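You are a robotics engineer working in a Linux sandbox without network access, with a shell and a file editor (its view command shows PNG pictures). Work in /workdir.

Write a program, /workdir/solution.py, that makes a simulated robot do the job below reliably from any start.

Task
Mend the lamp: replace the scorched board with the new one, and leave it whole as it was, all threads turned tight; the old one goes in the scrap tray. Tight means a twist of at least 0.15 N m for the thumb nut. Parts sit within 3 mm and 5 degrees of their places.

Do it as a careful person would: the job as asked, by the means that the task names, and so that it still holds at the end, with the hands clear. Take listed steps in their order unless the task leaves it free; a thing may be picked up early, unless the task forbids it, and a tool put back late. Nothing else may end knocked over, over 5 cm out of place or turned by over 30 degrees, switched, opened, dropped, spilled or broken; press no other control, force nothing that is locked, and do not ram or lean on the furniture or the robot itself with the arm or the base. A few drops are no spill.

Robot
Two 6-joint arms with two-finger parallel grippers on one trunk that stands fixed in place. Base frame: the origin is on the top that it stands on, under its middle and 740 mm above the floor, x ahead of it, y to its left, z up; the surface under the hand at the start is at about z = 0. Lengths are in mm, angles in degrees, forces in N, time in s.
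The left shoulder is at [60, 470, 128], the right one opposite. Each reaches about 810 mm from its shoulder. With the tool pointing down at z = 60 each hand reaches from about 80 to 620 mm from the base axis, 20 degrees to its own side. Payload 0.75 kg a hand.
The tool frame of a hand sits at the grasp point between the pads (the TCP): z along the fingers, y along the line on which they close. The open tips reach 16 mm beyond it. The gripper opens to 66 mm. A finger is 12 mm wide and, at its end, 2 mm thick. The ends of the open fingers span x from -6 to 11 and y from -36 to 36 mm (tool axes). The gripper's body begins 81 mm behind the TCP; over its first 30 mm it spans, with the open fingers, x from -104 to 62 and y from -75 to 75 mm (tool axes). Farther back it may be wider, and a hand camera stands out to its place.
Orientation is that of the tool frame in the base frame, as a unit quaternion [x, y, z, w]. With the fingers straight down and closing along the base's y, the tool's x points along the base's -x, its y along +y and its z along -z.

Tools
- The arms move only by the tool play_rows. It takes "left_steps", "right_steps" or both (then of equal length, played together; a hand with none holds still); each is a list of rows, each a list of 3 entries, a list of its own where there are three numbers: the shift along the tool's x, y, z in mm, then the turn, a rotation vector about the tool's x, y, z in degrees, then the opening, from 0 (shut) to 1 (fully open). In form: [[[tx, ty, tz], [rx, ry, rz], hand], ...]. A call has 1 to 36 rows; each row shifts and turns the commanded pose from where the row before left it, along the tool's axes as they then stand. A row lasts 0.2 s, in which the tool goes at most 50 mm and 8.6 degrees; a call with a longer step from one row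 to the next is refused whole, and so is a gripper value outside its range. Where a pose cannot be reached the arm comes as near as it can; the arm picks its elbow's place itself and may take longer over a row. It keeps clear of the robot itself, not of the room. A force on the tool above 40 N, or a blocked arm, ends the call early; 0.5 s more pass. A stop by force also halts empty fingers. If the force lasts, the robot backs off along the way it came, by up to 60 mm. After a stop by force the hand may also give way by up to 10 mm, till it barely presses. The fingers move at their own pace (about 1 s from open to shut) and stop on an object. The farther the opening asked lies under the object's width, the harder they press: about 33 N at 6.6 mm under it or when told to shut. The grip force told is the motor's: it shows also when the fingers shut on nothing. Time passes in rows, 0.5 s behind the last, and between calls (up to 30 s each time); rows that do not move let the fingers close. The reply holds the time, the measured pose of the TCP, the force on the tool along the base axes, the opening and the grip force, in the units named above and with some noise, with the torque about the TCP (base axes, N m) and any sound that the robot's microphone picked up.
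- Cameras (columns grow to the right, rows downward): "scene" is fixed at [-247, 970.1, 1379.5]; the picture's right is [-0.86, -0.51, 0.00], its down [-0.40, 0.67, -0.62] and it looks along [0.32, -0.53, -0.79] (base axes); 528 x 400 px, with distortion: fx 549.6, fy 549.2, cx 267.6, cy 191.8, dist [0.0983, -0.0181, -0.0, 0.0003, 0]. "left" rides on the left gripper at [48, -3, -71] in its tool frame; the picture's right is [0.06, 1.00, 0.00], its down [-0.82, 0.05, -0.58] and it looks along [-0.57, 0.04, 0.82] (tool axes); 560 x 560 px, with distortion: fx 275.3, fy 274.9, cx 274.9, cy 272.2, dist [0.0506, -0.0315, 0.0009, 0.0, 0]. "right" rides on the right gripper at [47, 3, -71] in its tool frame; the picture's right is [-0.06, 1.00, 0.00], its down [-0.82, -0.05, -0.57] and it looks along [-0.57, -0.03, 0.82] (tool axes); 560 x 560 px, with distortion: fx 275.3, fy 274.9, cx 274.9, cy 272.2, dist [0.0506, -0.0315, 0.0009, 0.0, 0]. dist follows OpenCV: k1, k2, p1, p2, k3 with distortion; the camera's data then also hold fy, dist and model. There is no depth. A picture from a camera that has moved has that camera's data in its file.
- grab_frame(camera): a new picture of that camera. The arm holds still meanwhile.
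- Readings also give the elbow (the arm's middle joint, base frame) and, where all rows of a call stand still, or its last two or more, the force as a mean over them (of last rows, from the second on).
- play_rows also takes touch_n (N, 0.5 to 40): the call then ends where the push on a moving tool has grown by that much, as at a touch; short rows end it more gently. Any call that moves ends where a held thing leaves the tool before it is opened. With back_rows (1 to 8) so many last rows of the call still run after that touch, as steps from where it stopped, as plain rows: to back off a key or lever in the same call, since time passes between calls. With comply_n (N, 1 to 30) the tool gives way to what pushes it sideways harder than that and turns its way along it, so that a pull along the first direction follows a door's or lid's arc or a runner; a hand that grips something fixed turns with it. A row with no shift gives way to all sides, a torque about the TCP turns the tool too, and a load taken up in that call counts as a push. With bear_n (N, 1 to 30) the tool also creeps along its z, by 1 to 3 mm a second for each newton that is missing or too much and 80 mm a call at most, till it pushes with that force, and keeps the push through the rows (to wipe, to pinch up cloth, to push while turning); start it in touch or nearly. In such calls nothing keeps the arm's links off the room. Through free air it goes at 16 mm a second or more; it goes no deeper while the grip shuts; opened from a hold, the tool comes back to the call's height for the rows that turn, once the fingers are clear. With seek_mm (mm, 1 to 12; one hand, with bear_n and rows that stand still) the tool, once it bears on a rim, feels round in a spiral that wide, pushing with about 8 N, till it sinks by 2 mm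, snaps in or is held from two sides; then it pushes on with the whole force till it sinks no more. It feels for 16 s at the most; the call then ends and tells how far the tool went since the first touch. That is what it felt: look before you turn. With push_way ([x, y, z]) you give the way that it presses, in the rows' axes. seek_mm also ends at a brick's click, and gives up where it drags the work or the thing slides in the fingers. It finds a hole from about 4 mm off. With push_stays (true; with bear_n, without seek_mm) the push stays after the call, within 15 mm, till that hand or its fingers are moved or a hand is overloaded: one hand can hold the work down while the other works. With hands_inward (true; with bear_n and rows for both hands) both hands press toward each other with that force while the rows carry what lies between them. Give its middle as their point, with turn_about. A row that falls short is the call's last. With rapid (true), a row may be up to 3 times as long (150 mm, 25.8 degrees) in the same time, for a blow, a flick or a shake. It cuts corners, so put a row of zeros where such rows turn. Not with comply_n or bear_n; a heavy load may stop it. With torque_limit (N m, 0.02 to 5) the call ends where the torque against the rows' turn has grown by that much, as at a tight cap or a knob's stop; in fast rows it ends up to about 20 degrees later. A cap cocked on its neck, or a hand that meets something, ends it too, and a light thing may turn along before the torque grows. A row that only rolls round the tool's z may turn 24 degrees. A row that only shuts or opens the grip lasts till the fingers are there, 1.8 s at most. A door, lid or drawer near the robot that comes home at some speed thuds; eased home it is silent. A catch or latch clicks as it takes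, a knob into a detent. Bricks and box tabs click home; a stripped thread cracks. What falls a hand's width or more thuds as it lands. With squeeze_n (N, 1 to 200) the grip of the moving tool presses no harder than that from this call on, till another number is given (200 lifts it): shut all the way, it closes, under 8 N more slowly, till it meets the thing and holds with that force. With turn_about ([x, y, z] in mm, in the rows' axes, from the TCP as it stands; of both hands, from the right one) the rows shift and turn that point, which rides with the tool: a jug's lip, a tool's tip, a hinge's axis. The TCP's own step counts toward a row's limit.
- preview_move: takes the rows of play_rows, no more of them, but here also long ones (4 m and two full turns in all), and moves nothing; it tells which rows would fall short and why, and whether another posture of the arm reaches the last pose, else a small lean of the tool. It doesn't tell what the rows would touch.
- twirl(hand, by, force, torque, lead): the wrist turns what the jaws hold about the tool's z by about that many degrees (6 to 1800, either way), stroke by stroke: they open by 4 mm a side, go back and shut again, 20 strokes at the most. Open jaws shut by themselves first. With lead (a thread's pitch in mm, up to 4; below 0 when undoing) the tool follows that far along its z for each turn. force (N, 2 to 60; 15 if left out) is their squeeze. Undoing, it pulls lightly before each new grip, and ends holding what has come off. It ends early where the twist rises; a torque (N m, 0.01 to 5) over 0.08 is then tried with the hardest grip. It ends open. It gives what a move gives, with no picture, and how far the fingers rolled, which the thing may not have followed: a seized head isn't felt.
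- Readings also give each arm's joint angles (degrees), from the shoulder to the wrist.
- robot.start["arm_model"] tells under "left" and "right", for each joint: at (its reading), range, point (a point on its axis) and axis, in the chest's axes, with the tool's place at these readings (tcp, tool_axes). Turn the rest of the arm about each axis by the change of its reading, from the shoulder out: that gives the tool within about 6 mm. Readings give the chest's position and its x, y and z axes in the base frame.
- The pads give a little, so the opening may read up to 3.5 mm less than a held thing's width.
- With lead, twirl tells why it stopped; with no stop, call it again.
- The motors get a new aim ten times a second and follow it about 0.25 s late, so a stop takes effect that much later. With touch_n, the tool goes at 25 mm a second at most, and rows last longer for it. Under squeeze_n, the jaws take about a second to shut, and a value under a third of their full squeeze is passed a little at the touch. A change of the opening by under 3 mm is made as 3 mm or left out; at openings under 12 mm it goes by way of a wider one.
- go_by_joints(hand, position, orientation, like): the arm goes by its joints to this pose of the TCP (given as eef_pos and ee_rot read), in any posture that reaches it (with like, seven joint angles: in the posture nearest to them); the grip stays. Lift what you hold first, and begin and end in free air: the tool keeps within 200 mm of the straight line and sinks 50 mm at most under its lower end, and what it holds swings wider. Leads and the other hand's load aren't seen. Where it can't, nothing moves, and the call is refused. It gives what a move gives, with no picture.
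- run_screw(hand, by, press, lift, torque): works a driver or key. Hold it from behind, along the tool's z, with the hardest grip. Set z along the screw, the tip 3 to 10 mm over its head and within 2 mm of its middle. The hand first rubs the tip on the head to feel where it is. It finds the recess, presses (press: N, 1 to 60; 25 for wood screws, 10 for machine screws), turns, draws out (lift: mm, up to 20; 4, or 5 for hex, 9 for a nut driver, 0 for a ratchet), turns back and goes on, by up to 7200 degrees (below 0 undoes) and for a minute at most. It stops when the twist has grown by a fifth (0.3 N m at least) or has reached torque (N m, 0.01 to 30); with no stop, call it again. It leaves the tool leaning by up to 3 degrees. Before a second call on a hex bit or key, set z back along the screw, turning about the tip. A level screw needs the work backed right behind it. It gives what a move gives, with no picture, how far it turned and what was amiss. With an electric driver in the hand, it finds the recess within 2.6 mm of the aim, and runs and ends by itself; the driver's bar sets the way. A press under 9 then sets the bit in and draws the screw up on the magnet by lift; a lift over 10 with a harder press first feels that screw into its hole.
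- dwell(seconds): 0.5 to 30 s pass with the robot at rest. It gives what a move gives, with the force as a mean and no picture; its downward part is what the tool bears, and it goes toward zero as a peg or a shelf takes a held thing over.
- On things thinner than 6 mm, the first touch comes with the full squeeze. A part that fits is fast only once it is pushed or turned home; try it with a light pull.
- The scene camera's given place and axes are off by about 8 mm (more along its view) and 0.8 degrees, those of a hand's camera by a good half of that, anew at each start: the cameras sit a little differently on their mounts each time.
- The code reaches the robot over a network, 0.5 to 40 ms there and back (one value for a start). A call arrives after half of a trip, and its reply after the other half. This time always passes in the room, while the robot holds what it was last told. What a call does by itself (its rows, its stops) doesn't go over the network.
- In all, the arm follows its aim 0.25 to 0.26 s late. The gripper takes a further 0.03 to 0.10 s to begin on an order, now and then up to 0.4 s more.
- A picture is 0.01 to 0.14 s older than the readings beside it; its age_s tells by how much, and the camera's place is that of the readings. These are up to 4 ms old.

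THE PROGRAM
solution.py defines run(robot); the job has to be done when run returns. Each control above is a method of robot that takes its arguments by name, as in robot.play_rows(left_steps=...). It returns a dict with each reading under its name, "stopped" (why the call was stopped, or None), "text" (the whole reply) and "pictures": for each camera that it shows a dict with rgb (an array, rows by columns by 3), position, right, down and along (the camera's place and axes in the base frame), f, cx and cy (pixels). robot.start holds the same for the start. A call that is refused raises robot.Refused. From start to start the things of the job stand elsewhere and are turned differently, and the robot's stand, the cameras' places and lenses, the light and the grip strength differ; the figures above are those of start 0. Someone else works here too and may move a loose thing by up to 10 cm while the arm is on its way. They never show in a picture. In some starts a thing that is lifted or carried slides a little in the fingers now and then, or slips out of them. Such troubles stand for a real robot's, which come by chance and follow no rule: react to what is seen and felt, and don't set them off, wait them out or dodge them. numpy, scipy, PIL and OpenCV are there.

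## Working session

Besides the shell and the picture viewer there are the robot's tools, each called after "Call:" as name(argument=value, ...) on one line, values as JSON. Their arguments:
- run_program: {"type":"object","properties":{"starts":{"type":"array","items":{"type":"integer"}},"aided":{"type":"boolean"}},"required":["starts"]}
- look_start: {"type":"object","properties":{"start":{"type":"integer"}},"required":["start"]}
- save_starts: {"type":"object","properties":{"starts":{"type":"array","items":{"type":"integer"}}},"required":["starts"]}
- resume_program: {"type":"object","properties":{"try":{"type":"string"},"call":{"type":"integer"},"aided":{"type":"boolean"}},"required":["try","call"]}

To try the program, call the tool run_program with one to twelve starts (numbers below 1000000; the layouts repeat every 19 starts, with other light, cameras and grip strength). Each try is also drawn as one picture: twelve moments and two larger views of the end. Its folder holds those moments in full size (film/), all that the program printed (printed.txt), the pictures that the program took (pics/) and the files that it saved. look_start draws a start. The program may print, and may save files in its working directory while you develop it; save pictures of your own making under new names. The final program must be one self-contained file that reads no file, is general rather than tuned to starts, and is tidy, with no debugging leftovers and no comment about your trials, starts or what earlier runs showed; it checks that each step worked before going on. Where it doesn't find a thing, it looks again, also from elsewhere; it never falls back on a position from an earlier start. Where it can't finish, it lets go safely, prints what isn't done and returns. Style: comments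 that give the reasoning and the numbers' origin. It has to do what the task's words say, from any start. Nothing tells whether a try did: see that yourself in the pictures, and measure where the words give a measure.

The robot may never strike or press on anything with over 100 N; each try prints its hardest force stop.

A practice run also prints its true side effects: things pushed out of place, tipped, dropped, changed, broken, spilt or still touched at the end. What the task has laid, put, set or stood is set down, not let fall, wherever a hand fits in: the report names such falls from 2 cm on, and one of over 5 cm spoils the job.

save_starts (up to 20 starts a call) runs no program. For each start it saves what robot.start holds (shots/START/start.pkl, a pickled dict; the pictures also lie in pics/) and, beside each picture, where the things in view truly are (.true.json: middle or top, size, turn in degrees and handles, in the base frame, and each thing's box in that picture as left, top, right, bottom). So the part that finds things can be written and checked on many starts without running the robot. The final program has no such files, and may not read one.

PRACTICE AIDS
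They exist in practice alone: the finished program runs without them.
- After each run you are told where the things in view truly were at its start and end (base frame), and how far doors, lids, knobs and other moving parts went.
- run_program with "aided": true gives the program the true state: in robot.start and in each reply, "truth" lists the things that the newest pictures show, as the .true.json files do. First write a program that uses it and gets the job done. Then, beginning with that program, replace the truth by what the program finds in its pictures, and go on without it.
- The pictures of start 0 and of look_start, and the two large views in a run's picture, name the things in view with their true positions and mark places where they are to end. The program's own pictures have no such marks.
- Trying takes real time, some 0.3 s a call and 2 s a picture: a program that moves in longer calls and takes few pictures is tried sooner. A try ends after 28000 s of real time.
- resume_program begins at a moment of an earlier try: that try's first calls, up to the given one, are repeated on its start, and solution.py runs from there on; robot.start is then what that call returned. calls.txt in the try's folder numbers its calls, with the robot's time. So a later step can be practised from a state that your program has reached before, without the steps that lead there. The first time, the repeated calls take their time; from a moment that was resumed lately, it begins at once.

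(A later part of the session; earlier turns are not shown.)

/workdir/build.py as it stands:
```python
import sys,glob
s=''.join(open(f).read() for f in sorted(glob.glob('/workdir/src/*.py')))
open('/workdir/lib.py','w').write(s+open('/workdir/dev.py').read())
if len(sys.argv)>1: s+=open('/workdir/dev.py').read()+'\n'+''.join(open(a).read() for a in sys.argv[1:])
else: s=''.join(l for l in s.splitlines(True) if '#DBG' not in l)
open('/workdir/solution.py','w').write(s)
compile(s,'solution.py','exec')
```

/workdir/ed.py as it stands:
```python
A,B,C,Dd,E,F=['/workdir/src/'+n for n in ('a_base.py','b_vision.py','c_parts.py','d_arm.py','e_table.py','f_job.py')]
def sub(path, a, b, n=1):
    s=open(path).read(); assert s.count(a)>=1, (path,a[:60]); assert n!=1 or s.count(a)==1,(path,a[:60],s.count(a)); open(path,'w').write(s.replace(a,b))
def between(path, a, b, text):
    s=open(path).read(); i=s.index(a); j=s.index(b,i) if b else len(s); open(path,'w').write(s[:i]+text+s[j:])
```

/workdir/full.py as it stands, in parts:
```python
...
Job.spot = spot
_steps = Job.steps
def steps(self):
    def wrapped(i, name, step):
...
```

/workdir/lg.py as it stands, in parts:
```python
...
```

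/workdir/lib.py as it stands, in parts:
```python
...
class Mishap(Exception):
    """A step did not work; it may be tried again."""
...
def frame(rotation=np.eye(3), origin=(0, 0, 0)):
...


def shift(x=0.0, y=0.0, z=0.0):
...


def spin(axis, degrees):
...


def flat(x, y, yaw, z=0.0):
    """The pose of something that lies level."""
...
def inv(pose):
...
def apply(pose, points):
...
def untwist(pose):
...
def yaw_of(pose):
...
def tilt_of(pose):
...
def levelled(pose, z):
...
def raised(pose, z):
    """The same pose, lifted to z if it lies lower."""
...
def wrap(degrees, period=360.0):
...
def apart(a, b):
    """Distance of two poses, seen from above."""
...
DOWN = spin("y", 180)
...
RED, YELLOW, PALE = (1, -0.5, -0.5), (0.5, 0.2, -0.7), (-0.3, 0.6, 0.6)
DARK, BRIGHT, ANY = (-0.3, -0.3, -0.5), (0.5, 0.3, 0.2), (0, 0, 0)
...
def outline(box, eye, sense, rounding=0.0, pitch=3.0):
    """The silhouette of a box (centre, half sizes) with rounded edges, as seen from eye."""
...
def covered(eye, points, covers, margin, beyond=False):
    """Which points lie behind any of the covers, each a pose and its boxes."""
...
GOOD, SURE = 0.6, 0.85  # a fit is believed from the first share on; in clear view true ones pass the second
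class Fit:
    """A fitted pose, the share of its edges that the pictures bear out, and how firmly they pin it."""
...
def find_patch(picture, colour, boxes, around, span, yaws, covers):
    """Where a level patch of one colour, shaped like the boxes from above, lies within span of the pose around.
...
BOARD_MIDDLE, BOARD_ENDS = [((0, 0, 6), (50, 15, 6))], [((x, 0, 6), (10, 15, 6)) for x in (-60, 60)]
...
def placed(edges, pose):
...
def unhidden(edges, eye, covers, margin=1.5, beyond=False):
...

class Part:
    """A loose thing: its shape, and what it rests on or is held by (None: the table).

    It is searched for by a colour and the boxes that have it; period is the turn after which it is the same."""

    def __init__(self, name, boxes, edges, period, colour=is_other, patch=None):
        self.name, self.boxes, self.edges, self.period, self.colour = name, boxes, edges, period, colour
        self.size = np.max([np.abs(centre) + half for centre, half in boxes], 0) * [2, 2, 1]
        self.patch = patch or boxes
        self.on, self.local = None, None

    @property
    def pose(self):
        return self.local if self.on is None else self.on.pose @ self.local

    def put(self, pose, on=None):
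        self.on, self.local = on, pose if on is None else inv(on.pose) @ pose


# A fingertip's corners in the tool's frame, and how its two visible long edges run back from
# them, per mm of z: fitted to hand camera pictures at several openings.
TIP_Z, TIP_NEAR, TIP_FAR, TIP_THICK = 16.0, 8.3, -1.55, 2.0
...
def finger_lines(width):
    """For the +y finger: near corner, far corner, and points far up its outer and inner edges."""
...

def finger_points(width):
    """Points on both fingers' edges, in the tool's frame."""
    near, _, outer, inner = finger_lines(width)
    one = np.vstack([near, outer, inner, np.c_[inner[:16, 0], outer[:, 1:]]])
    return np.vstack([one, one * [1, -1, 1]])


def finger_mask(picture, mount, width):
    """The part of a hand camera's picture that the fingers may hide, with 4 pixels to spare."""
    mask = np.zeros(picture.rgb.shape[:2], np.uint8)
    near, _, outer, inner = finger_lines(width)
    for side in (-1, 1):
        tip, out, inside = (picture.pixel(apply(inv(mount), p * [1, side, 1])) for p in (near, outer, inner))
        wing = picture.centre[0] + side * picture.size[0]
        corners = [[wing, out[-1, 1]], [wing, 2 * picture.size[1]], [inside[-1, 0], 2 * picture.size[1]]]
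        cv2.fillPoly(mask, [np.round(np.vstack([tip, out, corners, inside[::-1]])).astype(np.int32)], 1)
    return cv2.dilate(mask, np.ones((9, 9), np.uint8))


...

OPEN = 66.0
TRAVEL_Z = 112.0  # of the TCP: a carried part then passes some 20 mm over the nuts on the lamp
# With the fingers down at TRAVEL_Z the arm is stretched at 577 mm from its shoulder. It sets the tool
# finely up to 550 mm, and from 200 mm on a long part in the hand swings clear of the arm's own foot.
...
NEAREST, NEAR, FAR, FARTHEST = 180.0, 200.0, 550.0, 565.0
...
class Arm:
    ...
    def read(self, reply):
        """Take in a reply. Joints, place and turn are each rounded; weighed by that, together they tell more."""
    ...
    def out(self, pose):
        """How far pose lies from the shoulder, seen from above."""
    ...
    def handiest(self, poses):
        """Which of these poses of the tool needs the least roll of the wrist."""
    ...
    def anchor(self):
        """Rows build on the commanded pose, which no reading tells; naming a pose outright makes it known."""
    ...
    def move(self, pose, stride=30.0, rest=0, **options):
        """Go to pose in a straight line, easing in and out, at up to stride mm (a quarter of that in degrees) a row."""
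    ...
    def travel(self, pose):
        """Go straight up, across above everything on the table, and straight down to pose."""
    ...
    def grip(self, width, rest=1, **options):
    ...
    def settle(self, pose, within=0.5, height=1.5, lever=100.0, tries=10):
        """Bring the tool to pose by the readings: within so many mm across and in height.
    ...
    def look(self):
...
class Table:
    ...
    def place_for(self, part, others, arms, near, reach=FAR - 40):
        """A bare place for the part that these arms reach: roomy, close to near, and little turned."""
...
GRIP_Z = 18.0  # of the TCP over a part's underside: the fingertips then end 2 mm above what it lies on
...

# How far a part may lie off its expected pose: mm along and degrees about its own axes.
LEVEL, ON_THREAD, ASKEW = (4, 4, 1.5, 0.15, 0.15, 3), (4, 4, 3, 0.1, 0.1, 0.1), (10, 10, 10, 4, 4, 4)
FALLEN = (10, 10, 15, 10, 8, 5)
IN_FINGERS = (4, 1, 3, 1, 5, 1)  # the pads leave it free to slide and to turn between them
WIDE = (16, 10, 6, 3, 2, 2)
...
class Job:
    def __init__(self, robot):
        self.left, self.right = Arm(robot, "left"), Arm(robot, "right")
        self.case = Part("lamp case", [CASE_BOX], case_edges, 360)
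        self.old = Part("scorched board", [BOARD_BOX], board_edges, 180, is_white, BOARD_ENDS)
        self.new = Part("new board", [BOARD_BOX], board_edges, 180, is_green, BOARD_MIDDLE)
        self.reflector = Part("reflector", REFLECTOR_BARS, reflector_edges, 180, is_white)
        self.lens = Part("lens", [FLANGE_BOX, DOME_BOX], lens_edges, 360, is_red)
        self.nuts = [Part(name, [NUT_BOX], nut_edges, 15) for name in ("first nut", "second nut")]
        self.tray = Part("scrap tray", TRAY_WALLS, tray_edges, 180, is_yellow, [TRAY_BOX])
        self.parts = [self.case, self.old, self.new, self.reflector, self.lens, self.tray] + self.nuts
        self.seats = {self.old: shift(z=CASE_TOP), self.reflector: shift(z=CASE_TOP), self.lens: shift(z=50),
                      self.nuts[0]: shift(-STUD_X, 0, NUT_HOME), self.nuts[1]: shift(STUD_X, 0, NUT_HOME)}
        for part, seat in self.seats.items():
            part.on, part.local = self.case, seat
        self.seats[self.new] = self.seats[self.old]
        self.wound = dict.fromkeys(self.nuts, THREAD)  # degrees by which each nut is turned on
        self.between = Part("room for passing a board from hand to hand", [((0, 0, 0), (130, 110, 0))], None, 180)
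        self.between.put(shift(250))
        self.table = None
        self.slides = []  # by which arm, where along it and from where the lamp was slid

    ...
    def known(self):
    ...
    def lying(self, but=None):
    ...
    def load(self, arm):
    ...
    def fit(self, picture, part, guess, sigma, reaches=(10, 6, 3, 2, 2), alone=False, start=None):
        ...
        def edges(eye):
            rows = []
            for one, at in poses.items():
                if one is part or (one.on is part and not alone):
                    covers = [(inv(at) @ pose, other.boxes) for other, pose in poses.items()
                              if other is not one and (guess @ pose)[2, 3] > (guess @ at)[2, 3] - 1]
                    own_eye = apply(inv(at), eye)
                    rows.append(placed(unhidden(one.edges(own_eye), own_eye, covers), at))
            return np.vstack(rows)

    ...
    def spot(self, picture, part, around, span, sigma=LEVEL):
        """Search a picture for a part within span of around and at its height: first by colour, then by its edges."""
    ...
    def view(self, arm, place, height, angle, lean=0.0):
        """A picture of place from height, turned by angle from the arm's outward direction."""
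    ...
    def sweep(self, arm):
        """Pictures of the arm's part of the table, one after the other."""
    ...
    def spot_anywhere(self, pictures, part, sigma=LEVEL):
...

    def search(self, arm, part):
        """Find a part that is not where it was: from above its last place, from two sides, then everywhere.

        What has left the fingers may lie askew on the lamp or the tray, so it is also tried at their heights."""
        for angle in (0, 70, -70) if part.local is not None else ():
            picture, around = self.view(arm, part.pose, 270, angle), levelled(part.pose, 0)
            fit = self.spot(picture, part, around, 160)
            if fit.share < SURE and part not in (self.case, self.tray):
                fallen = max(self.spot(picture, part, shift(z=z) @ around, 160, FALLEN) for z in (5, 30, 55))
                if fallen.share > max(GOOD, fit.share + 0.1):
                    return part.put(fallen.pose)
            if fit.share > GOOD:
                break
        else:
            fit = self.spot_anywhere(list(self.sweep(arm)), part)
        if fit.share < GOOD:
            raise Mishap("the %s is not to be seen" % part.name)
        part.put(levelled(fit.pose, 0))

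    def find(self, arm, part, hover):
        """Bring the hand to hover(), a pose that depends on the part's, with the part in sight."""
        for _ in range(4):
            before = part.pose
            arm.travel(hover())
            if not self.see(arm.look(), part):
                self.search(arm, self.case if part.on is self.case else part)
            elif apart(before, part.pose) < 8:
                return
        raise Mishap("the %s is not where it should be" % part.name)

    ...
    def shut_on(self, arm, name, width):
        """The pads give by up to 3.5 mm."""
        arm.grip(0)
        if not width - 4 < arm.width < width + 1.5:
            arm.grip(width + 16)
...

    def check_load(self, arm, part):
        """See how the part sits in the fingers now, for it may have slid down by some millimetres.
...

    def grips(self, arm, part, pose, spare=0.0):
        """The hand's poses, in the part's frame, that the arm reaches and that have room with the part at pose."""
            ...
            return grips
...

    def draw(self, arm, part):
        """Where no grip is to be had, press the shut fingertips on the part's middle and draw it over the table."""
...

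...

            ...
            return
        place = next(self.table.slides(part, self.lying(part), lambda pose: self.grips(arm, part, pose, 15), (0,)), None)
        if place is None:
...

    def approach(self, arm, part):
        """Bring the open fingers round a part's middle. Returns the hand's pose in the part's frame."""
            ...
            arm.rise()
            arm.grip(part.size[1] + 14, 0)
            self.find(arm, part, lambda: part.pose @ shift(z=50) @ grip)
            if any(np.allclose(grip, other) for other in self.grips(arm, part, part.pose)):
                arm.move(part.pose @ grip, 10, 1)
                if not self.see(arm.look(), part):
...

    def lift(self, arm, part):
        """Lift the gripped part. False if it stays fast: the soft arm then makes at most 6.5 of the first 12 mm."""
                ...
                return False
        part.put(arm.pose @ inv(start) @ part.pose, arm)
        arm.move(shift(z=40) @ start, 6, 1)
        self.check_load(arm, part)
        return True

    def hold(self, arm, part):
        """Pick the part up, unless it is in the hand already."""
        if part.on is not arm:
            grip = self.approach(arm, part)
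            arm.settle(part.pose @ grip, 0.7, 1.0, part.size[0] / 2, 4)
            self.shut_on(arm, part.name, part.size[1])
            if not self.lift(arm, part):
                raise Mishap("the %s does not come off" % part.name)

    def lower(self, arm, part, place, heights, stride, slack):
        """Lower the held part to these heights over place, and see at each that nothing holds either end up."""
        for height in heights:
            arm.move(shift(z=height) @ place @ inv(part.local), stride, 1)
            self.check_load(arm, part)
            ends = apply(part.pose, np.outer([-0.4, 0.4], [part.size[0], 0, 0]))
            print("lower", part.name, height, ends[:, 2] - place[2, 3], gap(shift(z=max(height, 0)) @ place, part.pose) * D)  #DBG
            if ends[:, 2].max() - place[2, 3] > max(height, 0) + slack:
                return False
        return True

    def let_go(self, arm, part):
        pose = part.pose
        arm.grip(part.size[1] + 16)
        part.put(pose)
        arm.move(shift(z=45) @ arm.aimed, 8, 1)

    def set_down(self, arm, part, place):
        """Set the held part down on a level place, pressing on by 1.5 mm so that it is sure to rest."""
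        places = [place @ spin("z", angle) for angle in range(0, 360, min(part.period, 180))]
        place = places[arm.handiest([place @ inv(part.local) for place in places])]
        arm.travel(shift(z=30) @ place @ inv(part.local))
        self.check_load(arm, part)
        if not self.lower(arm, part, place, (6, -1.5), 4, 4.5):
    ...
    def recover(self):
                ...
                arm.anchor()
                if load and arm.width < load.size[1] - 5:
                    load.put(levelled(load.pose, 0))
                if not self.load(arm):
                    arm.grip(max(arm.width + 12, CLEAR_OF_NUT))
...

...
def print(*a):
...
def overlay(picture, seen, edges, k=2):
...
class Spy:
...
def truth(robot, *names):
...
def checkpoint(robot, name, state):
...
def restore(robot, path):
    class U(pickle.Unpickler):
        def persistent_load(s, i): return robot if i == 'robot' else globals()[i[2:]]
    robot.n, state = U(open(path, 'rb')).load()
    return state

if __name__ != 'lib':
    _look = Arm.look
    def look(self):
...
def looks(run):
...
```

```bash
cd /workdir && cat > /tmp/e4.py <<'EOF'
from ed import *
between(C, "class Part:", "    @property\n    def pose", '''class Part:
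    """A loose thing: its shape, and what it rests on or is held by (None: the table).

    It is searched for by a colour and the boxes that have it; period is the turn after which it is the same.
    sense, for a part that may fall and lie askew, is how its silhouette differs from its surroundings."""

    def __init__(self, name, boxes, edges, period, colour=is_other, patch=None, sense=None):
        self.name, self.boxes, self.edges, self.period, self.colour = name, boxes, edges, period, colour
        self.size = np.max([np.abs(centre) + half for centre, half in boxes], 0) * [2, 2, 1]
        self.patch, self.sense = patch or boxes, sense
        self.on, self.local = None, None

    def edges_askew(self, eye):
        """The usual edges while the top shows, and the silhouette."""
        rows = [self.edges(eye)] if eye[2] > 0.3 * np.linalg.norm(eye) or not self.sense else []
        for box in self.boxes if self.sense else ():
            rest = [(np.eye(4), [other for other in self.boxes if other is not box])]
            rows.append(unhidden(outline(box, eye, self.sense, 0.0, 5.0), eye, rest, -0.1, True))
        return np.vstack(rows)

''')
between(C, "def finger_points(width):", "def finger_mask", '''def hand_points(width):
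    """Points on both fingers' edges and on the front of the gripper's body, in the tool's frame."""
    near, _, outer, inner = finger_lines(width)
    body = [(x, y, -81) for x in np.linspace(-104, 62, 9) for y in (25, 50, 75)]
    one = np.vstack([near, outer, inner, np.c_[inner[:16, 0], outer[:, 1:]], body])
    return np.vstack([one, one * [1, -1, 1]])


''')
sub(F, "180, is_white, BOARD_ENDS)", "180, is_white, BOARD_ENDS, ANY)")
sub(F, "180, is_green, BOARD_MIDDLE)", "180, is_green, BOARD_MIDDLE, ANY)")
sub(F, "reflector_edges, 180, is_white)", "reflector_edges, 180, is_white, None, BRIGHT)")
sub(F, "lens_edges, 360, is_red)", "lens_edges, 360, is_red, None, RED)")
sub(F, '''                    rows.append(placed(unhidden(one.edges(own_eye), own_eye, covers), at))
''', '''                    own = one.edges_askew if sigma in (ASKEW, FALLEN) and one is part else one.edges
                    rows.append(placed(unhidden(own(own_eye), own_eye, covers), at))
''')
sub(F, "FALLEN = (10, 10, 15, 10, 8, 5)", "FALLEN = (10, 10, 15, 15, 8, 5)")
between(F, "    def search(self, arm, part):", "    def find(self", '''    def spot_fallen(self, pictures, part):
        """Search for a part that may lean on something or lie on it. Only views from several sides tell such poses apart."""
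        others = [(other.pose, other.boxes) for other in self.known() if other is not part]
        whole = [((0, 0, 0), part.size / 2)]
        fits = []
        for picture, z in itertools.product(pictures, (15, 45)):
            for colour, boxes, covers in ((part.colour, part.patch, []), (is_other, whole, others)):
                middle, score = find_patch(picture, colour, boxes, shift(*part.pose[:2, 3], z), 160, range(0, 180, 5), covers)
                for pitch, roll in itertools.product((-12, 0, 12), range(-75, 76, 25)) if score > 0.15 else ():
                    guess = middle @ spin("y", pitch) @ spin("x", roll) @ shift(z=-part.size[2] / 2)
                    fits.append(self.fit(picture, part, guess, FALLEN, WIDE))
        best = Fit(part.pose)
        for fit, angle in itertools.product(sorted(fits, reverse=True)[:12], range(0, part.period, 180)):
            pose = fit.pose @ spin("z", angle)
            for picture in pictures:
                pose = self.fit(picture, part, pose, ASKEW, (6, 3, 2, 2)).pose
            each = [self.fit(picture, part, pose, ASKEW, (3, 2)) for picture in pictures]
            best = max(best, Fit(pose, np.mean([one.share for one in each]), sum(one.count for one in each)))
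        return best

    def search(self, arm, part):
        """Find a part that is not where it was: from above its last place, from two sides, then everywhere."""
        pictures, fit = [], Fit(None)
        for angle in (0, 70, -70) if part.local is not None else ():
            pictures.append(self.view(arm, part.pose, 270, angle))
            fit = max(fit, self.spot(pictures[-1], part, levelled(part.pose, 0), 160), key=lambda fit: fit.share)
            if fit.share > (SURE if part.sense else GOOD):
                break
        else:
            fallen = self.spot_fallen(pictures, part) if part.sense and pictures else fit
            if fallen.share > max(GOOD, fit.share):
                return part.put(fallen.pose)
        if fit.share < GOOD:
            fit = self.spot_anywhere(list(self.sweep(arm)), part)
        if fit.share < GOOD:
            raise Mishap("the %s is not to be seen" % part.name)
        part.put(levelled(fit.pose, 0))

''')
between(F, "    def grips(self", "    def draw(self", '''    def has_room(self, arm, part, pose, grip, spare):
        """Whether the open hand can come to grip, with the part at pose, and keep spare mm from all else."""
        hand = pose @ grip
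        points = apply(hand, hand_points(part.size[1] + 14))
        others = [(other.pose, other.boxes) for other in self.known() if other is not part]
        return (NEAREST + 2 * spare < arm.out(hand @ shift(z=-WRIST)) < FARTHEST + 8 - 2 * spare
                and points[:, 2].min() > min(0, pose[2, 3]) + min(spare, 1)
                and not covered(apply(hand, (0, 0, -9999)), points, others, spare).any())

    def grips(self, arm, part, pose, spare=1.5, makeshifts=MAKESHIFTS):
        """The best kind of grip that there is room for, as poses of the hand in the part's frame."""
        for along, less, roll in makeshifts if part.sense else makeshifts[:1]:
            if part.size[2] - less - part.size[1] / 2 * np.sin(np.radians(abs(roll))) > 6:  # so both pads bite
                tips = shift(along, 0, GRIP_Z - TIP_Z + less) @ spin("x", roll)
                grips = [tips @ spin("z", angle) @ shift(z=TIP_Z) @ DOWN for angle in range(0, 360, min(part.period, 180))]
                grips = [grip for grip in grips if part.on is self.case or self.has_room(arm, part, pose, grip, spare)]
                if grips:
                    return grips
        return []

''')
sub(F, "lambda pose: self.grips(arm, part, pose, 15), (0,)), None)", "lambda pose: self.grips(arm, part, pose, 15, MAKESHIFTS[:1]), (0,)), None)")
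sub(F, '''            self.find(arm, part, lambda: part.pose @ shift(z=50) @ grip)
            if any(np.allclose(grip, other) for other in self.grips(arm, part, part.pose)):
''', '''            self.find(arm, part, lambda: part.pose @ grip @ shift(z=-50))
            if part.on is self.case or self.has_room(arm, part, part.pose, grip, 0):
''')
sub(F, '''        arm.move(shift(z=40) @ start, 6, 1)
        self.check_load(arm, part)
''', '''        arm.move(shift(z=40) @ start, 6, 1)
        if tilt_of(part.pose) > 4:
            arm.move(levelled(part.pose, TRAVEL_Z - GRIP_Z) @ inv(part.local), 10, 1)
        self.check_load(arm, part)
''')
sub(F, '''            self.shut_on(arm, part.name, part.size[1])
            if not self.lift''', '''            self.shut_on(arm, part.name, part.size[1])
            part.put(part.pose @ self.righted(grip), part.on)
            if not self.lift''')
sub(F, '''            part.put(part.pose @ self.righted(grip), part.on)
''', '''            tips = apply(grip, (0, 0, TIP_Z))  # the pads roll the part about their tips, till it is square to them
            part.put(part.pose @ shift(*tips) @ spin("x", np.degrees(np.arcsin(grip[1, 2]))) @ shift(*-tips), part.on)
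''')
sub(F, '''# How far a part may lie''', '''# Grips, the plain one first: mm off the part's middle, mm less deep, and degrees askew, which the pads put right
# (they would roll a reflector on its side from 19 degrees on).
MAKESHIFTS = sorted(itertools.product((0, -15, 15, -35, 35), (0, 3, 6, 9), (0, -7, 7, -14, 14)),
                    key=lambda grip: abs(grip[0]) / 15 + grip[1] / 3 + abs(grip[2]) / 7)

# How far a part may lie''')
sub(Dd, "OPEN = 66.0\n", "OPEN = 66.0\nWRIST = 200.0  # from the wrist's bend to the TCP\n")
sub('/workdir/dev.py', "_steps = Job.steps\n", '''_sf = Job.spot_fallen
def spot_fallen(self, pictures, part):
    _quiet[0] = True; t = time.process_time(); f = _sf(self, pictures, part); _quiet[0] = False
    print('    fallen c%d' % self.left.robot.n, part.name, round(f.share, 2), f.count, apply(f.pose, (0, 0, part.size[2] / 2)), round(yaw_of(f.pose), 1), round(tilt_of(f.pose), 1), '%.2fs' % (time.process_time() - t))
    return f
Job.spot_fallen = spot_fallen
_steps = Job.steps
''')
sub('/workdir/dev.py', "    robot.n, state = U(open(path, 'rb')).load()\n", '''    robot.n, state = U(open(path, 'rb')).load()
    fresh = dict(old=ANY, new=ANY, reflector=BRIGHT, lens=RED)
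    for p in state.parts + [getattr(state, 'between', state.case)]: p.sense = None
    for k, v in fresh.items(): getattr(state, k).sense = v
''')
EOF
python3 /tmp/e4.py && python3 build.py full.py && cat > t25.py <<'EOF'
from lib import *
class R: n=0
job=restore(R(),'runs/030_start207/ck_7.pkl'); job.left.robot=R()
L=looks('runs/030_start207'); P=[p for p in L if 397<p.n<404]; print([p.n for p in P])
part=job.reflector; part.put(flat(244,196,-50))
f=job.spot_fallen(P,part); part.put(f.pose)
for g in job.grips(job.left,part,part.pose): print(g)
ims=[overlay(p,inv(p.pose)@f.pose,part.edges_askew) for p in P]
cv2.imwrite('v/a.png',np.hstack([im[:700,300:1000] for im in ims]))
EOF
python3 t25.py
```

```text
Traceback (most recent call last):
  File "/tmp/e4.py", line 129, in <module>
    sub('/workdir/dev.py', "_steps = Job.steps\n", '''_sf = Job.spot_fallen
    ~~~^^^^^^^^^^^^^^^^^^^^^^^^^^^^^^^^^^^^^^^^^^^^^^^^^^^^^^^^^^^^^^^^^^^^
  File "/workdir/ed.py", line 3, in sub
    s=open(path).read(); assert s.count(a)>=1, (path,a[:60]); assert n!=1 or s.count(a)==1,(path,a[:60],s.count(a)); open(path,'w').write(s.replace(a,b))
                                ^^^^^^^^^^^^^
AssertionError: ('/workdir/dev.py', '_steps = Job.steps\n')
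python3.13: can't open file '/workdir/t25.py': [Errno 2] No such file or directory
```

```bash
cd /workdir && cat > /tmp/e5.py <<'EOF'
from ed import *
sub('/workdir/full.py', "_steps = Job.steps\n", '''_sf = Job.spot_fallen
def spot_fallen(self, pictures, part):
    _quiet[0] = True; t = time.process_time(); f = _sf(self, pictures, part); _quiet[0] = False
    print('    fallen c%d' % self.left.robot.n, part.name, round(f.share, 2), f.count, apply(f.pose, (0, 0, part.size[2] / 2)), round(yaw_of(f.pose), 1), round(tilt_of(f.pose), 1), '%.2fs' % (time.process_time() - t))
    truth(self.left.robot, part.name)
    return f
Job.spot_fallen = spot_fallen
_steps = Job.steps
''')
sub('/workdir/dev.py', "    robot.n, state = U(open(path, 'rb')).load()\n", '''    robot.n, state = U(open(path, 'rb')).load()
    fresh = dict(old=ANY, new=ANY, reflector=BRIGHT, lens=RED)
    for p in state.parts + [getattr(state, 'between', state.case)]: p.sense = None
    for k, v in fresh.items(): getattr(state, k).sense = v
''')
EOF
python3 /tmp/e5.py && python3 build.py full.py && cat > t25.py <<'EOF'
from lib import *
class R: n=0
job=restore(R(),'runs/030_start207/ck_7.pkl'); job.left.robot=R()
L=looks('runs/030_start207'); P=[p for p in L if 397<p.n<404]; print([p.n for p in P])
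part=job.reflector; part.put(flat(244,196,-50)); t=time.time()
f=job.spot_fallen(P,part); part.put(f.pose); print(f.share,f.count,apply(f.pose,(0,0,9)),yaw_of(f.pose),tilt_of(f.pose),time.time()-t)
for g in job.grips(job.left,part,part.pose): print(g)
ims=[overlay(p,inv(p.pose)@f.pose,part.edges_askew) for p in P]
cv2.imwrite('v/a.png',cv2.resize(np.hstack(ims),None,fx=.5,fy=.5,interpolation=cv2.INTER_AREA))
EOF
python3 t25.py
```

```text
[399, 401, 403]
0.9729971523265336 1258 [295.55 231.41  25.22] 128.2868398875472 44.99935510604643 8.779156923294067
[[-1.    0.    0.    0.  ]
 [-0.    0.97 -0.24  3.87]
 [-0.   -0.24 -0.97 17.52]
 [ 0.    0.    0.    1.  ]]
[[ 1.   -0.   -0.    0.  ]
 [-0.   -0.97 -0.24  3.87]
 [-0.    0.24 -0.97 17.52]
 [ 0.    0.    0.    1.  ]]
```

```bash
cd /workdir && cat >> full.py <<'EOF'
PATCH = None
_restore = restore
def restore(robot, path):
    job = _restore(robot, path)
    if PATCH:
        for arm in (job.left, job.right): arm.robot = robot; arm.read(robot.start)
        PATCH(job)
    return job
EOF
cat > o.py <<'EOF'
FIRST,LAST,FROM=7,9,'030_start207'
def PATCH(job):
    job.left.robot.n=391; job.left.anchor(); job.left.opening=1.0; job.reflector.put(flat(244,196,-50))
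EOF
python3 build.py full.py o.py
```

```text
(no output)
```

Call:
resume_program(try="030_start207", call=391, aided=true)

```text
start 207: the program ran to its end; ended at 662 s after 99 calls; force stops 0; side effects: none; picture: runs/031_start207/film.png
truly, at the start (base frame, mm): lamp case middle [301.0, 63.0, 33.0], turned -84.0 degrees; new board middle [215.0, 341.0, 6.0], turned 103.0 degrees; lamp reflector middle [301.0, 63.0, 41.0], turned -84.0 degrees; lamp lens middle [301.0, 63.0, 57.0], turned -84.0 degrees; thumb nut middle [290.0, 166.0, 63.0], turned -84.0 degrees; thumb nut middle [311.0, -39.0, 63.0], turned -84.0 degrees; scrap tray top [282.0, -221.0, 4.0], turned -111.0 degrees; scrap tray middle [282.0, -221.0, 14.0], turned -111.0 degrees; leaflet middle [551.0, 177.0, 133.0], turned -88.0 degrees
truly, at the end (base frame, mm): lamp case middle [279.0, 104.0, 33.0], turned -85.0 degrees; new board middle [279.0, 103.0, 38.0], turned 96.0 degrees; lamp reflector middle [172.0, 76.0, 9.0], turned -84.0 degrees; lamp lens middle [405.0, 585.0, 8.0], turned -40.0 degrees; thumb nut middle [326.0, 523.0, 8.0], turned -116.0 degrees; thumb nut middle [326.0, 453.0, 8.0], turned -115.0 degrees; scorched board middle [282.0, -219.0, 10.0], turned -112.0 degrees; scrap tray top [282.0, -221.0, 4.0], turned -111.0 degrees; scrap tray middle [282.0, -221.0, 14.0], turned -111.0 degrees; leaflet middle [551.0, 177.0, 133.0], turned -88.0 degrees
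```

```bash
cd /workdir && python3 lg.py 031_start207 7 8 | cut -c1-200 | head -50; python3 - <<'EOF'
from lib import *
L=looks('runs/031_start207')
for p in L[:22]: print(p.n,p.hand[:3,3],round(p.width,1),[(t['centre'],t['yaw'],t['tilt']) for t in p.truth if 'centre' in t and 'refl' in t['name']])
EOF
```

```text
STEP 7 put back the reflector call 392 t 538
 f7 c397 reflector 0.0 0 [0.0 -0.4 0.0 0.0 0.0 0.0]
 fallen c404 reflector 0.97 1252 [295.34 232.18 25.13] 128.3 45.0 7.83s
 truth lamp reflector [294.0, 237.0, 25.0] -51.0 45 
 f272 c424 reflector 0.22 68 [-2.4 -1.1 -4.2 0.4 1.2 0.9]
Could not put back the reflector: the reflector is not to be seen in the fingers.
STEP 7 put back the reflector call 427 t 604
 f289 c431 reflector 0.39 83 [-2.8 -1.5 -2.5 0.5 1.1 0.9]
 f311 c435 reflector 0.44 63 [-1.3 -0.2 0.7 0.4 1.4 0.3]
 f319 c443 reflector 0.28 89 [2.0 0.4 1.0 0.4 1.0 -0.8]
Could not put back the reflector: the reflector is not to be seen in the fingers.
STEP 7 put back the reflector call 447 t 622
 f336 c451 reflector 0.31 99 [0.2 0.5 1.7 0.5 1.0 -0.8]
Could not put back the reflector: the reflector is not to be seen in the fingers.
STEP 7 put back the reflector call 454 t 627
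 f346 c458 reflector 0.28 97 [2.2 0.5 1.6 0.5 1.0 -0.8]
Could not put back the reflector: the reflector is not to be seen in the fingers.
STEP 7 put back the reflector call 461 t 632
 f363 c465 reflector 0.31 97 [0.3 0.5 1.8 0.4 1.1 -0.7]
Could not put back the reflector: the reflector is not to be seen in the fingers.
STEP 7 put back the reflector call 468 t 636
 f380 c472 reflector 0.36 86 [-1.6 0.4 2.0 0.2 1.5 -0.6]
 f402 c476 reflector 0.31 94 [2.6 0.1 -0.6 0.5 -0.2 -0.2]
Could not put back the reflector: the reflector is not to be seen in the fingers.
 f410 c484 reflector 0.31 96 [-0.7 0.1 -0.5 0.5 -0.4 -0.2]
Not done: put back the reflector; put back the lens.
END call 490 t 662.0

397 [220.85 221.43  67.27] 66.0 [([294.0, 237.0, 25.0], -51.0, 45)]
400 [219.23 232.48 268.12] 66.0 [([294.0, 237.0, 25.0], -51.0, 45)]
402 [202.15 186.07 268.99] 66.0 [([294.0, 237.0, 25.0], -51.0, 45)]
404 [268.7  229.49 269.56] 66.0 [([294.0, 237.0, 25.0], -51.0, 45)]
409 [349.52 232.19  65.7 ] 66.0 [([294.0, 237.0, 25.0], -51.0, 45)]
415 [319.24 250.86  75.76] 66.0 [([294.0, 237.0, 25.0], -51.0, 45)]
417 [298.58 235.55  32.91] 66.0 [([294.0, 237.0, 25.0], -51.0, 45)]
424 [290.51 229.67 113.23] 53.4 [([289.0, 234.0, 103.0], -49.0, 13)]
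430 [198.44 170.15 111.51] 53.4 [([198.0, 174.0, 102.0], -84.0, 13)]
431 [198.44 170.15 111.51] 53.4 [([198.0, 174.0, 102.0], -84.0, 13)]
435 [277.92 101.68  89.59] 53.4 [([278.0, 106.0, 80.0], -84.0, 13)]
443 [278.95 100.48  77.92] 52.6 [([279.0, 105.0, 70.0], -85.0, 9)]
450 [195.75 170.74 116.05] 52.6 [([196.0, 175.0, 108.0], -85.0, 10)]
451 [195.75 170.74 116.05] 52.6 [([196.0, 175.0, 108.0], -85.0, 10)]
457 [195.93 171.85 116.47] 52.6 [([196.0, 176.0, 109.0], -85.0, 10)]
458 [195.93 171.85 116.47] 52.6 [([196.0, 176.0, 109.0], -85.0, 10)]
464 [195.46 171.21 116.04] 52.6 [([195.0, 175.0, 108.0], -85.0, 10)]
465 [195.46 171.21 116.04] 52.6 [([195.0, 175.0, 108.0], -85.0, 10)]
471 [195.71 171.18 117.68] 52.6 [([196.0, 175.0, 110.0], -85.0, 10)]
472 [195.71 171.18 117.68] 52.6 [([196.0, 175.0, 110.0], -85.0, 10)]
476 [276.58 103.46  88.16] 52.6 [([277.0, 108.0, 80.0], -84.0, 9)]
484 [169.    73.94  47.91] 52.6 [([169.0, 78.0, 41.0], -84.0, 9)]
```

```bash
cd /workdir && cat > /tmp/e6.py <<'EOF'
from ed import *
between(F, "# Grips, the plain one first", "# How far a part may lie", '''# Grips, the plain one first: mm off the part's middle, mm less deep, degrees rolled (at 90: by its thickness).
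MAKESHIFTS = sorted(itertools.product((0, -15, 15, -35, 35), (0, 3, 6, 9), np.add.outer((0, -90, 90), (0, -7, 7, -14, 14)).flat),
                    key=lambda grip: abs(grip[0]) / 15 + grip[1] / 3 + abs(wrap(grip[2], 90)) / 7 + abs(grip[2]) / 90)

''')
sub(C, '''    def edges_askew(self, eye):''', '''    def width(self, grip):
        """The size between the fingers, for a pose of the hand in the part's frame."""
        return self.size[2] if abs(grip[2, 1]) > 0.7 else self.size[1]

    def corners(self):
        return np.array(list(itertools.product((-0.5, 0.5), (-0.5, 0.5), (0, 1)))) * self.size

    def edges_askew(self, eye):''')
sub(F, "range(-75, 76, 25)) if score", "range(-100, 101, 25)) if score")
sub(F, "hand_points(part.size[1] + 14))", "hand_points(part.width(grip) + 14))")
between(F, "    def grips(self", "    def draw(self", '''    def grips(self, arm, part, pose, spare=1.5, makeshifts=MAKESHIFTS):
        """The best kind of grip that there is room for, as poses of the hand in the part's frame."""
        for along, less, roll in makeshifts if part.sense else makeshifts[:1]:
            wide, high = part.size[1:] if abs(roll) < 45 else part.size[:0:-1]
            bite = min(high, 18) - (GRIP_Z - TIP_Z) - less
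            if bite - wide / 2 * np.sin(np.radians(abs(wrap(roll, 90)))) > 4:  # on both sides
                above = shift(along, 0, part.size[2] / 2) @ spin("x", roll) @ shift(z=high / 2 - bite + TIP_Z)
                grips = [above @ spin("z", angle) @ DOWN for angle in range(0, 360, min(part.period, 180))]
                grips = [grip for grip in grips if part.on is self.case or self.has_room(arm, part, pose, grip, spare)]
                if grips:
                    return grips
        return []

''')
sub(F, "            arm.grip(part.size[1] + 14, 0)\n", "            arm.grip(part.width(grip) + 14, 0)\n")
sub(F, "if not width - 4 < arm.width < width + 1.5:", "if not width - 4 < arm.width < width + 3:")
sub(F, '''"""The pads give by up to 3.5 mm."""''', '''"""The pads give by up to 3.5 mm; a part held askew is a little wider."""''')
between(F, "        part.put(arm.pose @ inv(start) @ part.pose, arm)", "    def lower(self", '''        part.put(arm.pose @ inv(start) @ part.pose, arm)
        arm.move(shift(z=40) @ start, 6, 1)
        if tilt_of(start) > 4:
            arm.move(levelled(start, TRAVEL_Z + 40) @ spin("x", 180), 10, 1)
        return True

    def put_right(self, arm, part):
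        """Lay a part that is held askew on bare table. The hand leans by 45 degrees at most; from there it rolls flat."""
        roll = np.degrees(np.arctan2(*inv(part.local)[1:3, 2] * [1, -1]))
        place = self.table.place_for(part, self.lying(), [arm], arm.pose)
        poses = []
        for angle in (0, 180):
            pose = place @ spin("z", angle) @ spin("x", np.clip(roll, -45, 45) - roll)
            points = np.vstack([part.corners(), apply(inv(part.local), hand_points(arm.width))])
            poses.append(shift(z=1 - apply(pose, points)[:, 2].min()) @ pose)
        poses = [pose for pose in poses if self.has_room(arm, part, pose, inv(part.local), 0)] or poses
        pose = poses[arm.handiest([pose @ inv(part.local) for pose in poses])]
        arm.travel(raised(pose @ inv(part.local), TRAVEL_Z + 40))
        arm.move(shift(z=-2) @ pose @ inv(part.local), 8, 1)
        self.let_go(arm, part)
        part.put(levelled(pose, 0))

    def hold(self, arm, part):
        """Get the part into the hand, by its middle and squarely."""
        for _ in range(3):
            if part.on is not arm:
                grip = self.approach(arm, part)
                arm.settle(part.pose @ grip, 0.7, 1.0, part.size[0] / 2, 4)
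                self.shut_on(arm, part.name, part.width(grip))
                if not self.lift(arm, part):
                    raise Mishap("the %s does not come off" % part.name)
            if tilt_of(part.local) < 6 and abs(part.local[0, 3]) < 12:
                return self.check_load(arm, part)
            self.put_right(arm, part)
        raise Mishap("the %s cannot be gripped squarely" % part.name)

''')
sub(F, '''        arm.grip(part.size[1] + 16)
        part.put(pose)
        arm.move(shift(z=45) @ arm.aimed, 8, 1)
''', '''        arm.grip(arm.width + 18)
        part.put(pose)
        arm.move(arm.aimed @ shift(z=-45), 8, 1)
''')
sub(F, '''                if load and arm.width < load.size[1] - 5:
                    load.put(levelled(load.pose, 0))
''', '''                if load:
                    arm.grip(0)
                    if arm.width < load.width(inv(load.local)) - 5:
                        load.put(levelled(load.pose, 0))
''')
EOF
python3 /tmp/e6.py && python3 build.py full.py o.py && python3 t25.py && python3 - <<'EOF'
from lib import *
# sign check of put_right's roll
for r in (14,-14,90,-90,76):
  for a in (0,180):
    grip=spin('x',r)@spin('z',a)@DOWN
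    roll=np.degrees(np.arctan2(*grip[1:3,2]*[1,-1]))
    pose=spin('x',np.clip(roll,-45,45)-roll)
    print(r,a,round(roll),round(tilt_of(pose)),round(tilt_of(pose@grip)))
h=flat(100,50,30,20)@spin('x',30)@DOWN
print(levelled(h,150)@spin('x',180),h)
EOF
```

```text
[399, 401, 403]
0.9729971523265336 1258 [295.55 231.41  25.22] 128.2868398875472 44.99935510604643 12.2852783203125
[[-1.    0.    0.    0.  ]
 [-0.    0.97 -0.24  2.18]
 [-0.   -0.24 -0.97 17.73]
 [ 0.    0.    0.    1.  ]]
[[ 1.   -0.   -0.    0.  ]
 [-0.   -0.97 -0.24  2.18]
 [-0.    0.24 -0.97 17.73]
 [ 0.    0.    0.    1.  ]]
14 0 14 0 14
14 180 14 0 14
-14 0 -14 0 14
-14 180 -14 0 14
90 0 90 45 45
90 180 90 45 45
-90 0 -90 45 45
-90 180 -90 45 45
76 0 76 31 45
76 180 76 31 45
[[ -0.87  -0.5   -0.   100.  ]
 [ -0.5    0.87   0.    50.  ]
 [  0.     0.    -1.   150.  ]
 [  0.     0.     0.     1.  ]] [[ -0.87  -0.43  -0.25 100.  ]
 [ -0.5    0.75   0.43  50.  ]
 [ -0.     0.5   -0.87  20.  ]
 [  0.     0.     0.     1.  ]]
```

```bash
cd /workdir
cat > drop.py <<'EOF'
def steps(self):
    rng = np.random.default_rng(SEED); arm = self.left
    def drop(i, part):
        print('STEP', i, 'drop', part.name, 'call', arm.robot.n, 't', round(arm.robot.t))
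        self.hold(arm, part)
        if i == N: return self.set_down(arm, part, self.table.place_for(part, self.lying(), [arm], arm.pose))
        pose = self.case.pose @ flat(rng.uniform(-120, 120), rng.uniform(-60, 60), rng.normal(0, 25), 94)
        poses = [pose @ spin('z', a) @ inv(part.local) for a in (0, 180)]
        arm.travel(poses[arm.handiest(poses)])
        pose = part.pose; arm.grip(OPEN); part.put(levelled(pose, 0)); arm.read(arm.robot.dwell(seconds=1.5))
        arm.look(); checkpoint(arm.robot, str(100 + i), self)
        print('DROPPED at', untwist(inv(self.case.pose) @ pose) * D); truth(arm.robot, part.name)
    return [('drop %d' % i, lambda i=i: drop(i, getattr(self, PART))) for i in range(N + 1)]
Job.steps = steps
EOF
cat > o.py <<'EOF'
FIRST,LAST,FROM=7,9,'030_start207'
PART,SEED,N='reflector',1,10
def PATCH(job):
    job.left.robot.n=391; job.left.anchor(); job.left.opening=1.0; job.reflector.put(flat(244,196,-50))
EOF
python3 build.py full.py o.py drop.py
cat > dl.sh <<'EOF'
#!/bin/bash
grep -vE "^    (fit|spot)|^lower|^lift|CHECKPOINT|dwell t=" runs/$1/log.txt | cut -c1-170 | sed -E 's/ +/ /g'
EOF
chmod +x dl.sh
```

```text
(no output)
```

Call:
resume_program(try="030_start207", call=391, aided=true)

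```text
start 207: the program ran to its end; ended at 1174 s after 412 calls; force stops 0; side effects: none; picture: runs/032_start207/film.png
truly, at the start (base frame, mm): lamp case middle [301.0, 63.0, 33.0], turned -84.0 degrees; new board middle [215.0, 341.0, 6.0], turned 103.0 degrees; lamp reflector middle [301.0, 63.0, 41.0], turned -84.0 degrees; lamp lens middle [301.0, 63.0, 57.0], turned -84.0 degrees; thumb nut middle [290.0, 166.0, 63.0], turned -84.0 degrees; thumb nut middle [311.0, -39.0, 63.0], turned -84.0 degrees; scrap tray top [282.0, -221.0, 4.0], turned -111.0 degrees; scrap tray middle [282.0, -221.0, 14.0], turned -111.0 degrees; leaflet middle [551.0, 177.0, 133.0], turned -88.0 degrees
truly, at the end (base frame, mm): lamp case middle [279.0, 104.0, 33.0], turned -85.0 degrees; new board middle [279.0, 103.0, 38.0], turned 96.0 degrees; lamp reflector middle [360.0, 142.0, 26.0], turned -89.0 degrees; lamp lens middle [405.0, 585.0, 8.0], turned -40.0 degrees; thumb nut middle [326.0, 523.0, 8.0], turned -116.0 degrees; thumb nut middle [326.0, 453.0, 8.0], turned -115.0 degrees; scorched board middle [282.0, -219.0, 10.0], turned -112.0 degrees; scrap tray top [282.0, -221.0, 4.0], turned -111.0 degrees; scrap tray middle [282.0, -221.0, 14.0], turned -111.0 degrees; leaflet middle [551.0, 177.0, 133.0], turned -88.0 degrees
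```

```bash
cd /workdir && ./dl.sh 032_start207
```

```text
STEP 0 drop reflector call 392 t 538
 fallen c404 reflector 0.97 1260 [295.34 231.85 25.19] 128.3 45.0 11.23s
 truth lamp reflector [294.0, 237.0, 25.0] -51.0 45 
DROPPED at [ 2.3 54.04 93.14 0.1 -0.02 -171.83]
 truth lamp reflector [333.0, 107.0, 96.0] -76.0 1 
STEP 1 drop reflector call 448 t 637
DROPPED at [ 107.57 -22.61 94.06 0.01 0.03 -169.07]
 truth lamp reflector [239.0, 0.0, 25.0] -50.0 135 
STEP 2 drop reflector call 481 t 673
 fallen c493 reflector 0.85 1134 [238.38 -4.4 24.65] 129.6 45.9 11.93s
 truth lamp reflector [239.0, 0.0, 25.0] -50.0 135 
DROPPED at [ 78.93 -11.25 93.39 0.23 0.03 -171.02]
 truth lamp reflector [266.0, 19.0, 48.0] -64.0 165 
STEP 3 drop reflector call 538 t 758
 fallen c550 reflector 0.94 1271 [265.25 14.04 47.25] 115.5 15.8 10.20s
 truth lamp reflector [266.0, 19.0, 48.0] -64.0 165 
DROPPED at [-112.79 29.94 94.96 -0.2 0.1 -166.1 ]
 truth lamp reflector [310.0, 221.0, 25.0] -72.0 135 
STEP 4 drop reflector call 572 t 810
 fallen c584 reflector 0.96 1299 [311.57 216.23 25.11] 108.0 44.9 10.56s
 truth lamp reflector [310.0, 221.0, 25.0] -72.0 135 
DROPPED at [-41.41 34.6 93.4 -0.05 0.24 167.92]
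 truth lamp reflector [360.0, 142.0, 26.0] -89.0 90 
STEP 5 drop reflector call 621 t 888
 fallen c633 reflector 0.51 370 [362. 136.8 19.88] 90.2 89.6 8.67s
 truth lamp reflector [360.0, 142.0, 26.0] -89.0 90 
Could not drop 5: the reflector is not to be seen.
STEP 5 drop reflector call 651 t 934
 fallen c663 reflector 0.52 373 [362.25 136.69 16.17] 90.2 89.9 8.14s
 truth lamp reflector [360.0, 142.0, 26.0] -89.0 90 
Could not drop 5: the reflector is not to be seen.
STEP 5 drop reflector call 681 t 981
 fallen c693 reflector 0.58 426 [362.88 136.31 28.03] 90.3 85.5 8.01s
 truth lamp reflector [360.0, 142.0, 26.0] -89.0 90 
Could not drop 5: the reflector is not to be seen.
STEP 5 drop reflector call 711 t 1027
 fallen c723 reflector 0.57 378 [361.73 136.25 20.37] 90.1 89.7 8.52s
 truth lamp reflector [360.0, 142.0, 26.0] -89.0 90 
Could not drop 5: the reflector is not to be seen.
STEP 5 drop reflector call 741 t 1075
 fallen c753 reflector 0.56 422 [363.2 136.49 28.39] 90.2 85.4 8.80s
 truth lamp reflector [360.0, 142.0, 26.0] -89.0 90 
Could not drop 5: the reflector is not to be seen.
STEP 5 drop reflector call 771 t 1122
 fallen c783 reflector 0.58 425 [363.28 136.46 28.17] 90.3 85.6 9.03s
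 truth lamp reflector [360.0, 142.0, 26.0] -89.0 90 
Could not drop 5: the reflector is not to be seen.
Not done: drop 5; drop 6; drop 7; drop 8; drop 9; drop 10.
END call 803 t 1173.5
```

```bash
cd /workdir && python3 pk.py v/a.png 3 520 032_start207:489:130,0,480,350 032_start207:546:130,0,480,350 032_start207:570 032_start207:629:130,0,480,350 032_start207:631:130,0,480,350 032_start207:633:130,0,480,350
```

```text
(no output)
```

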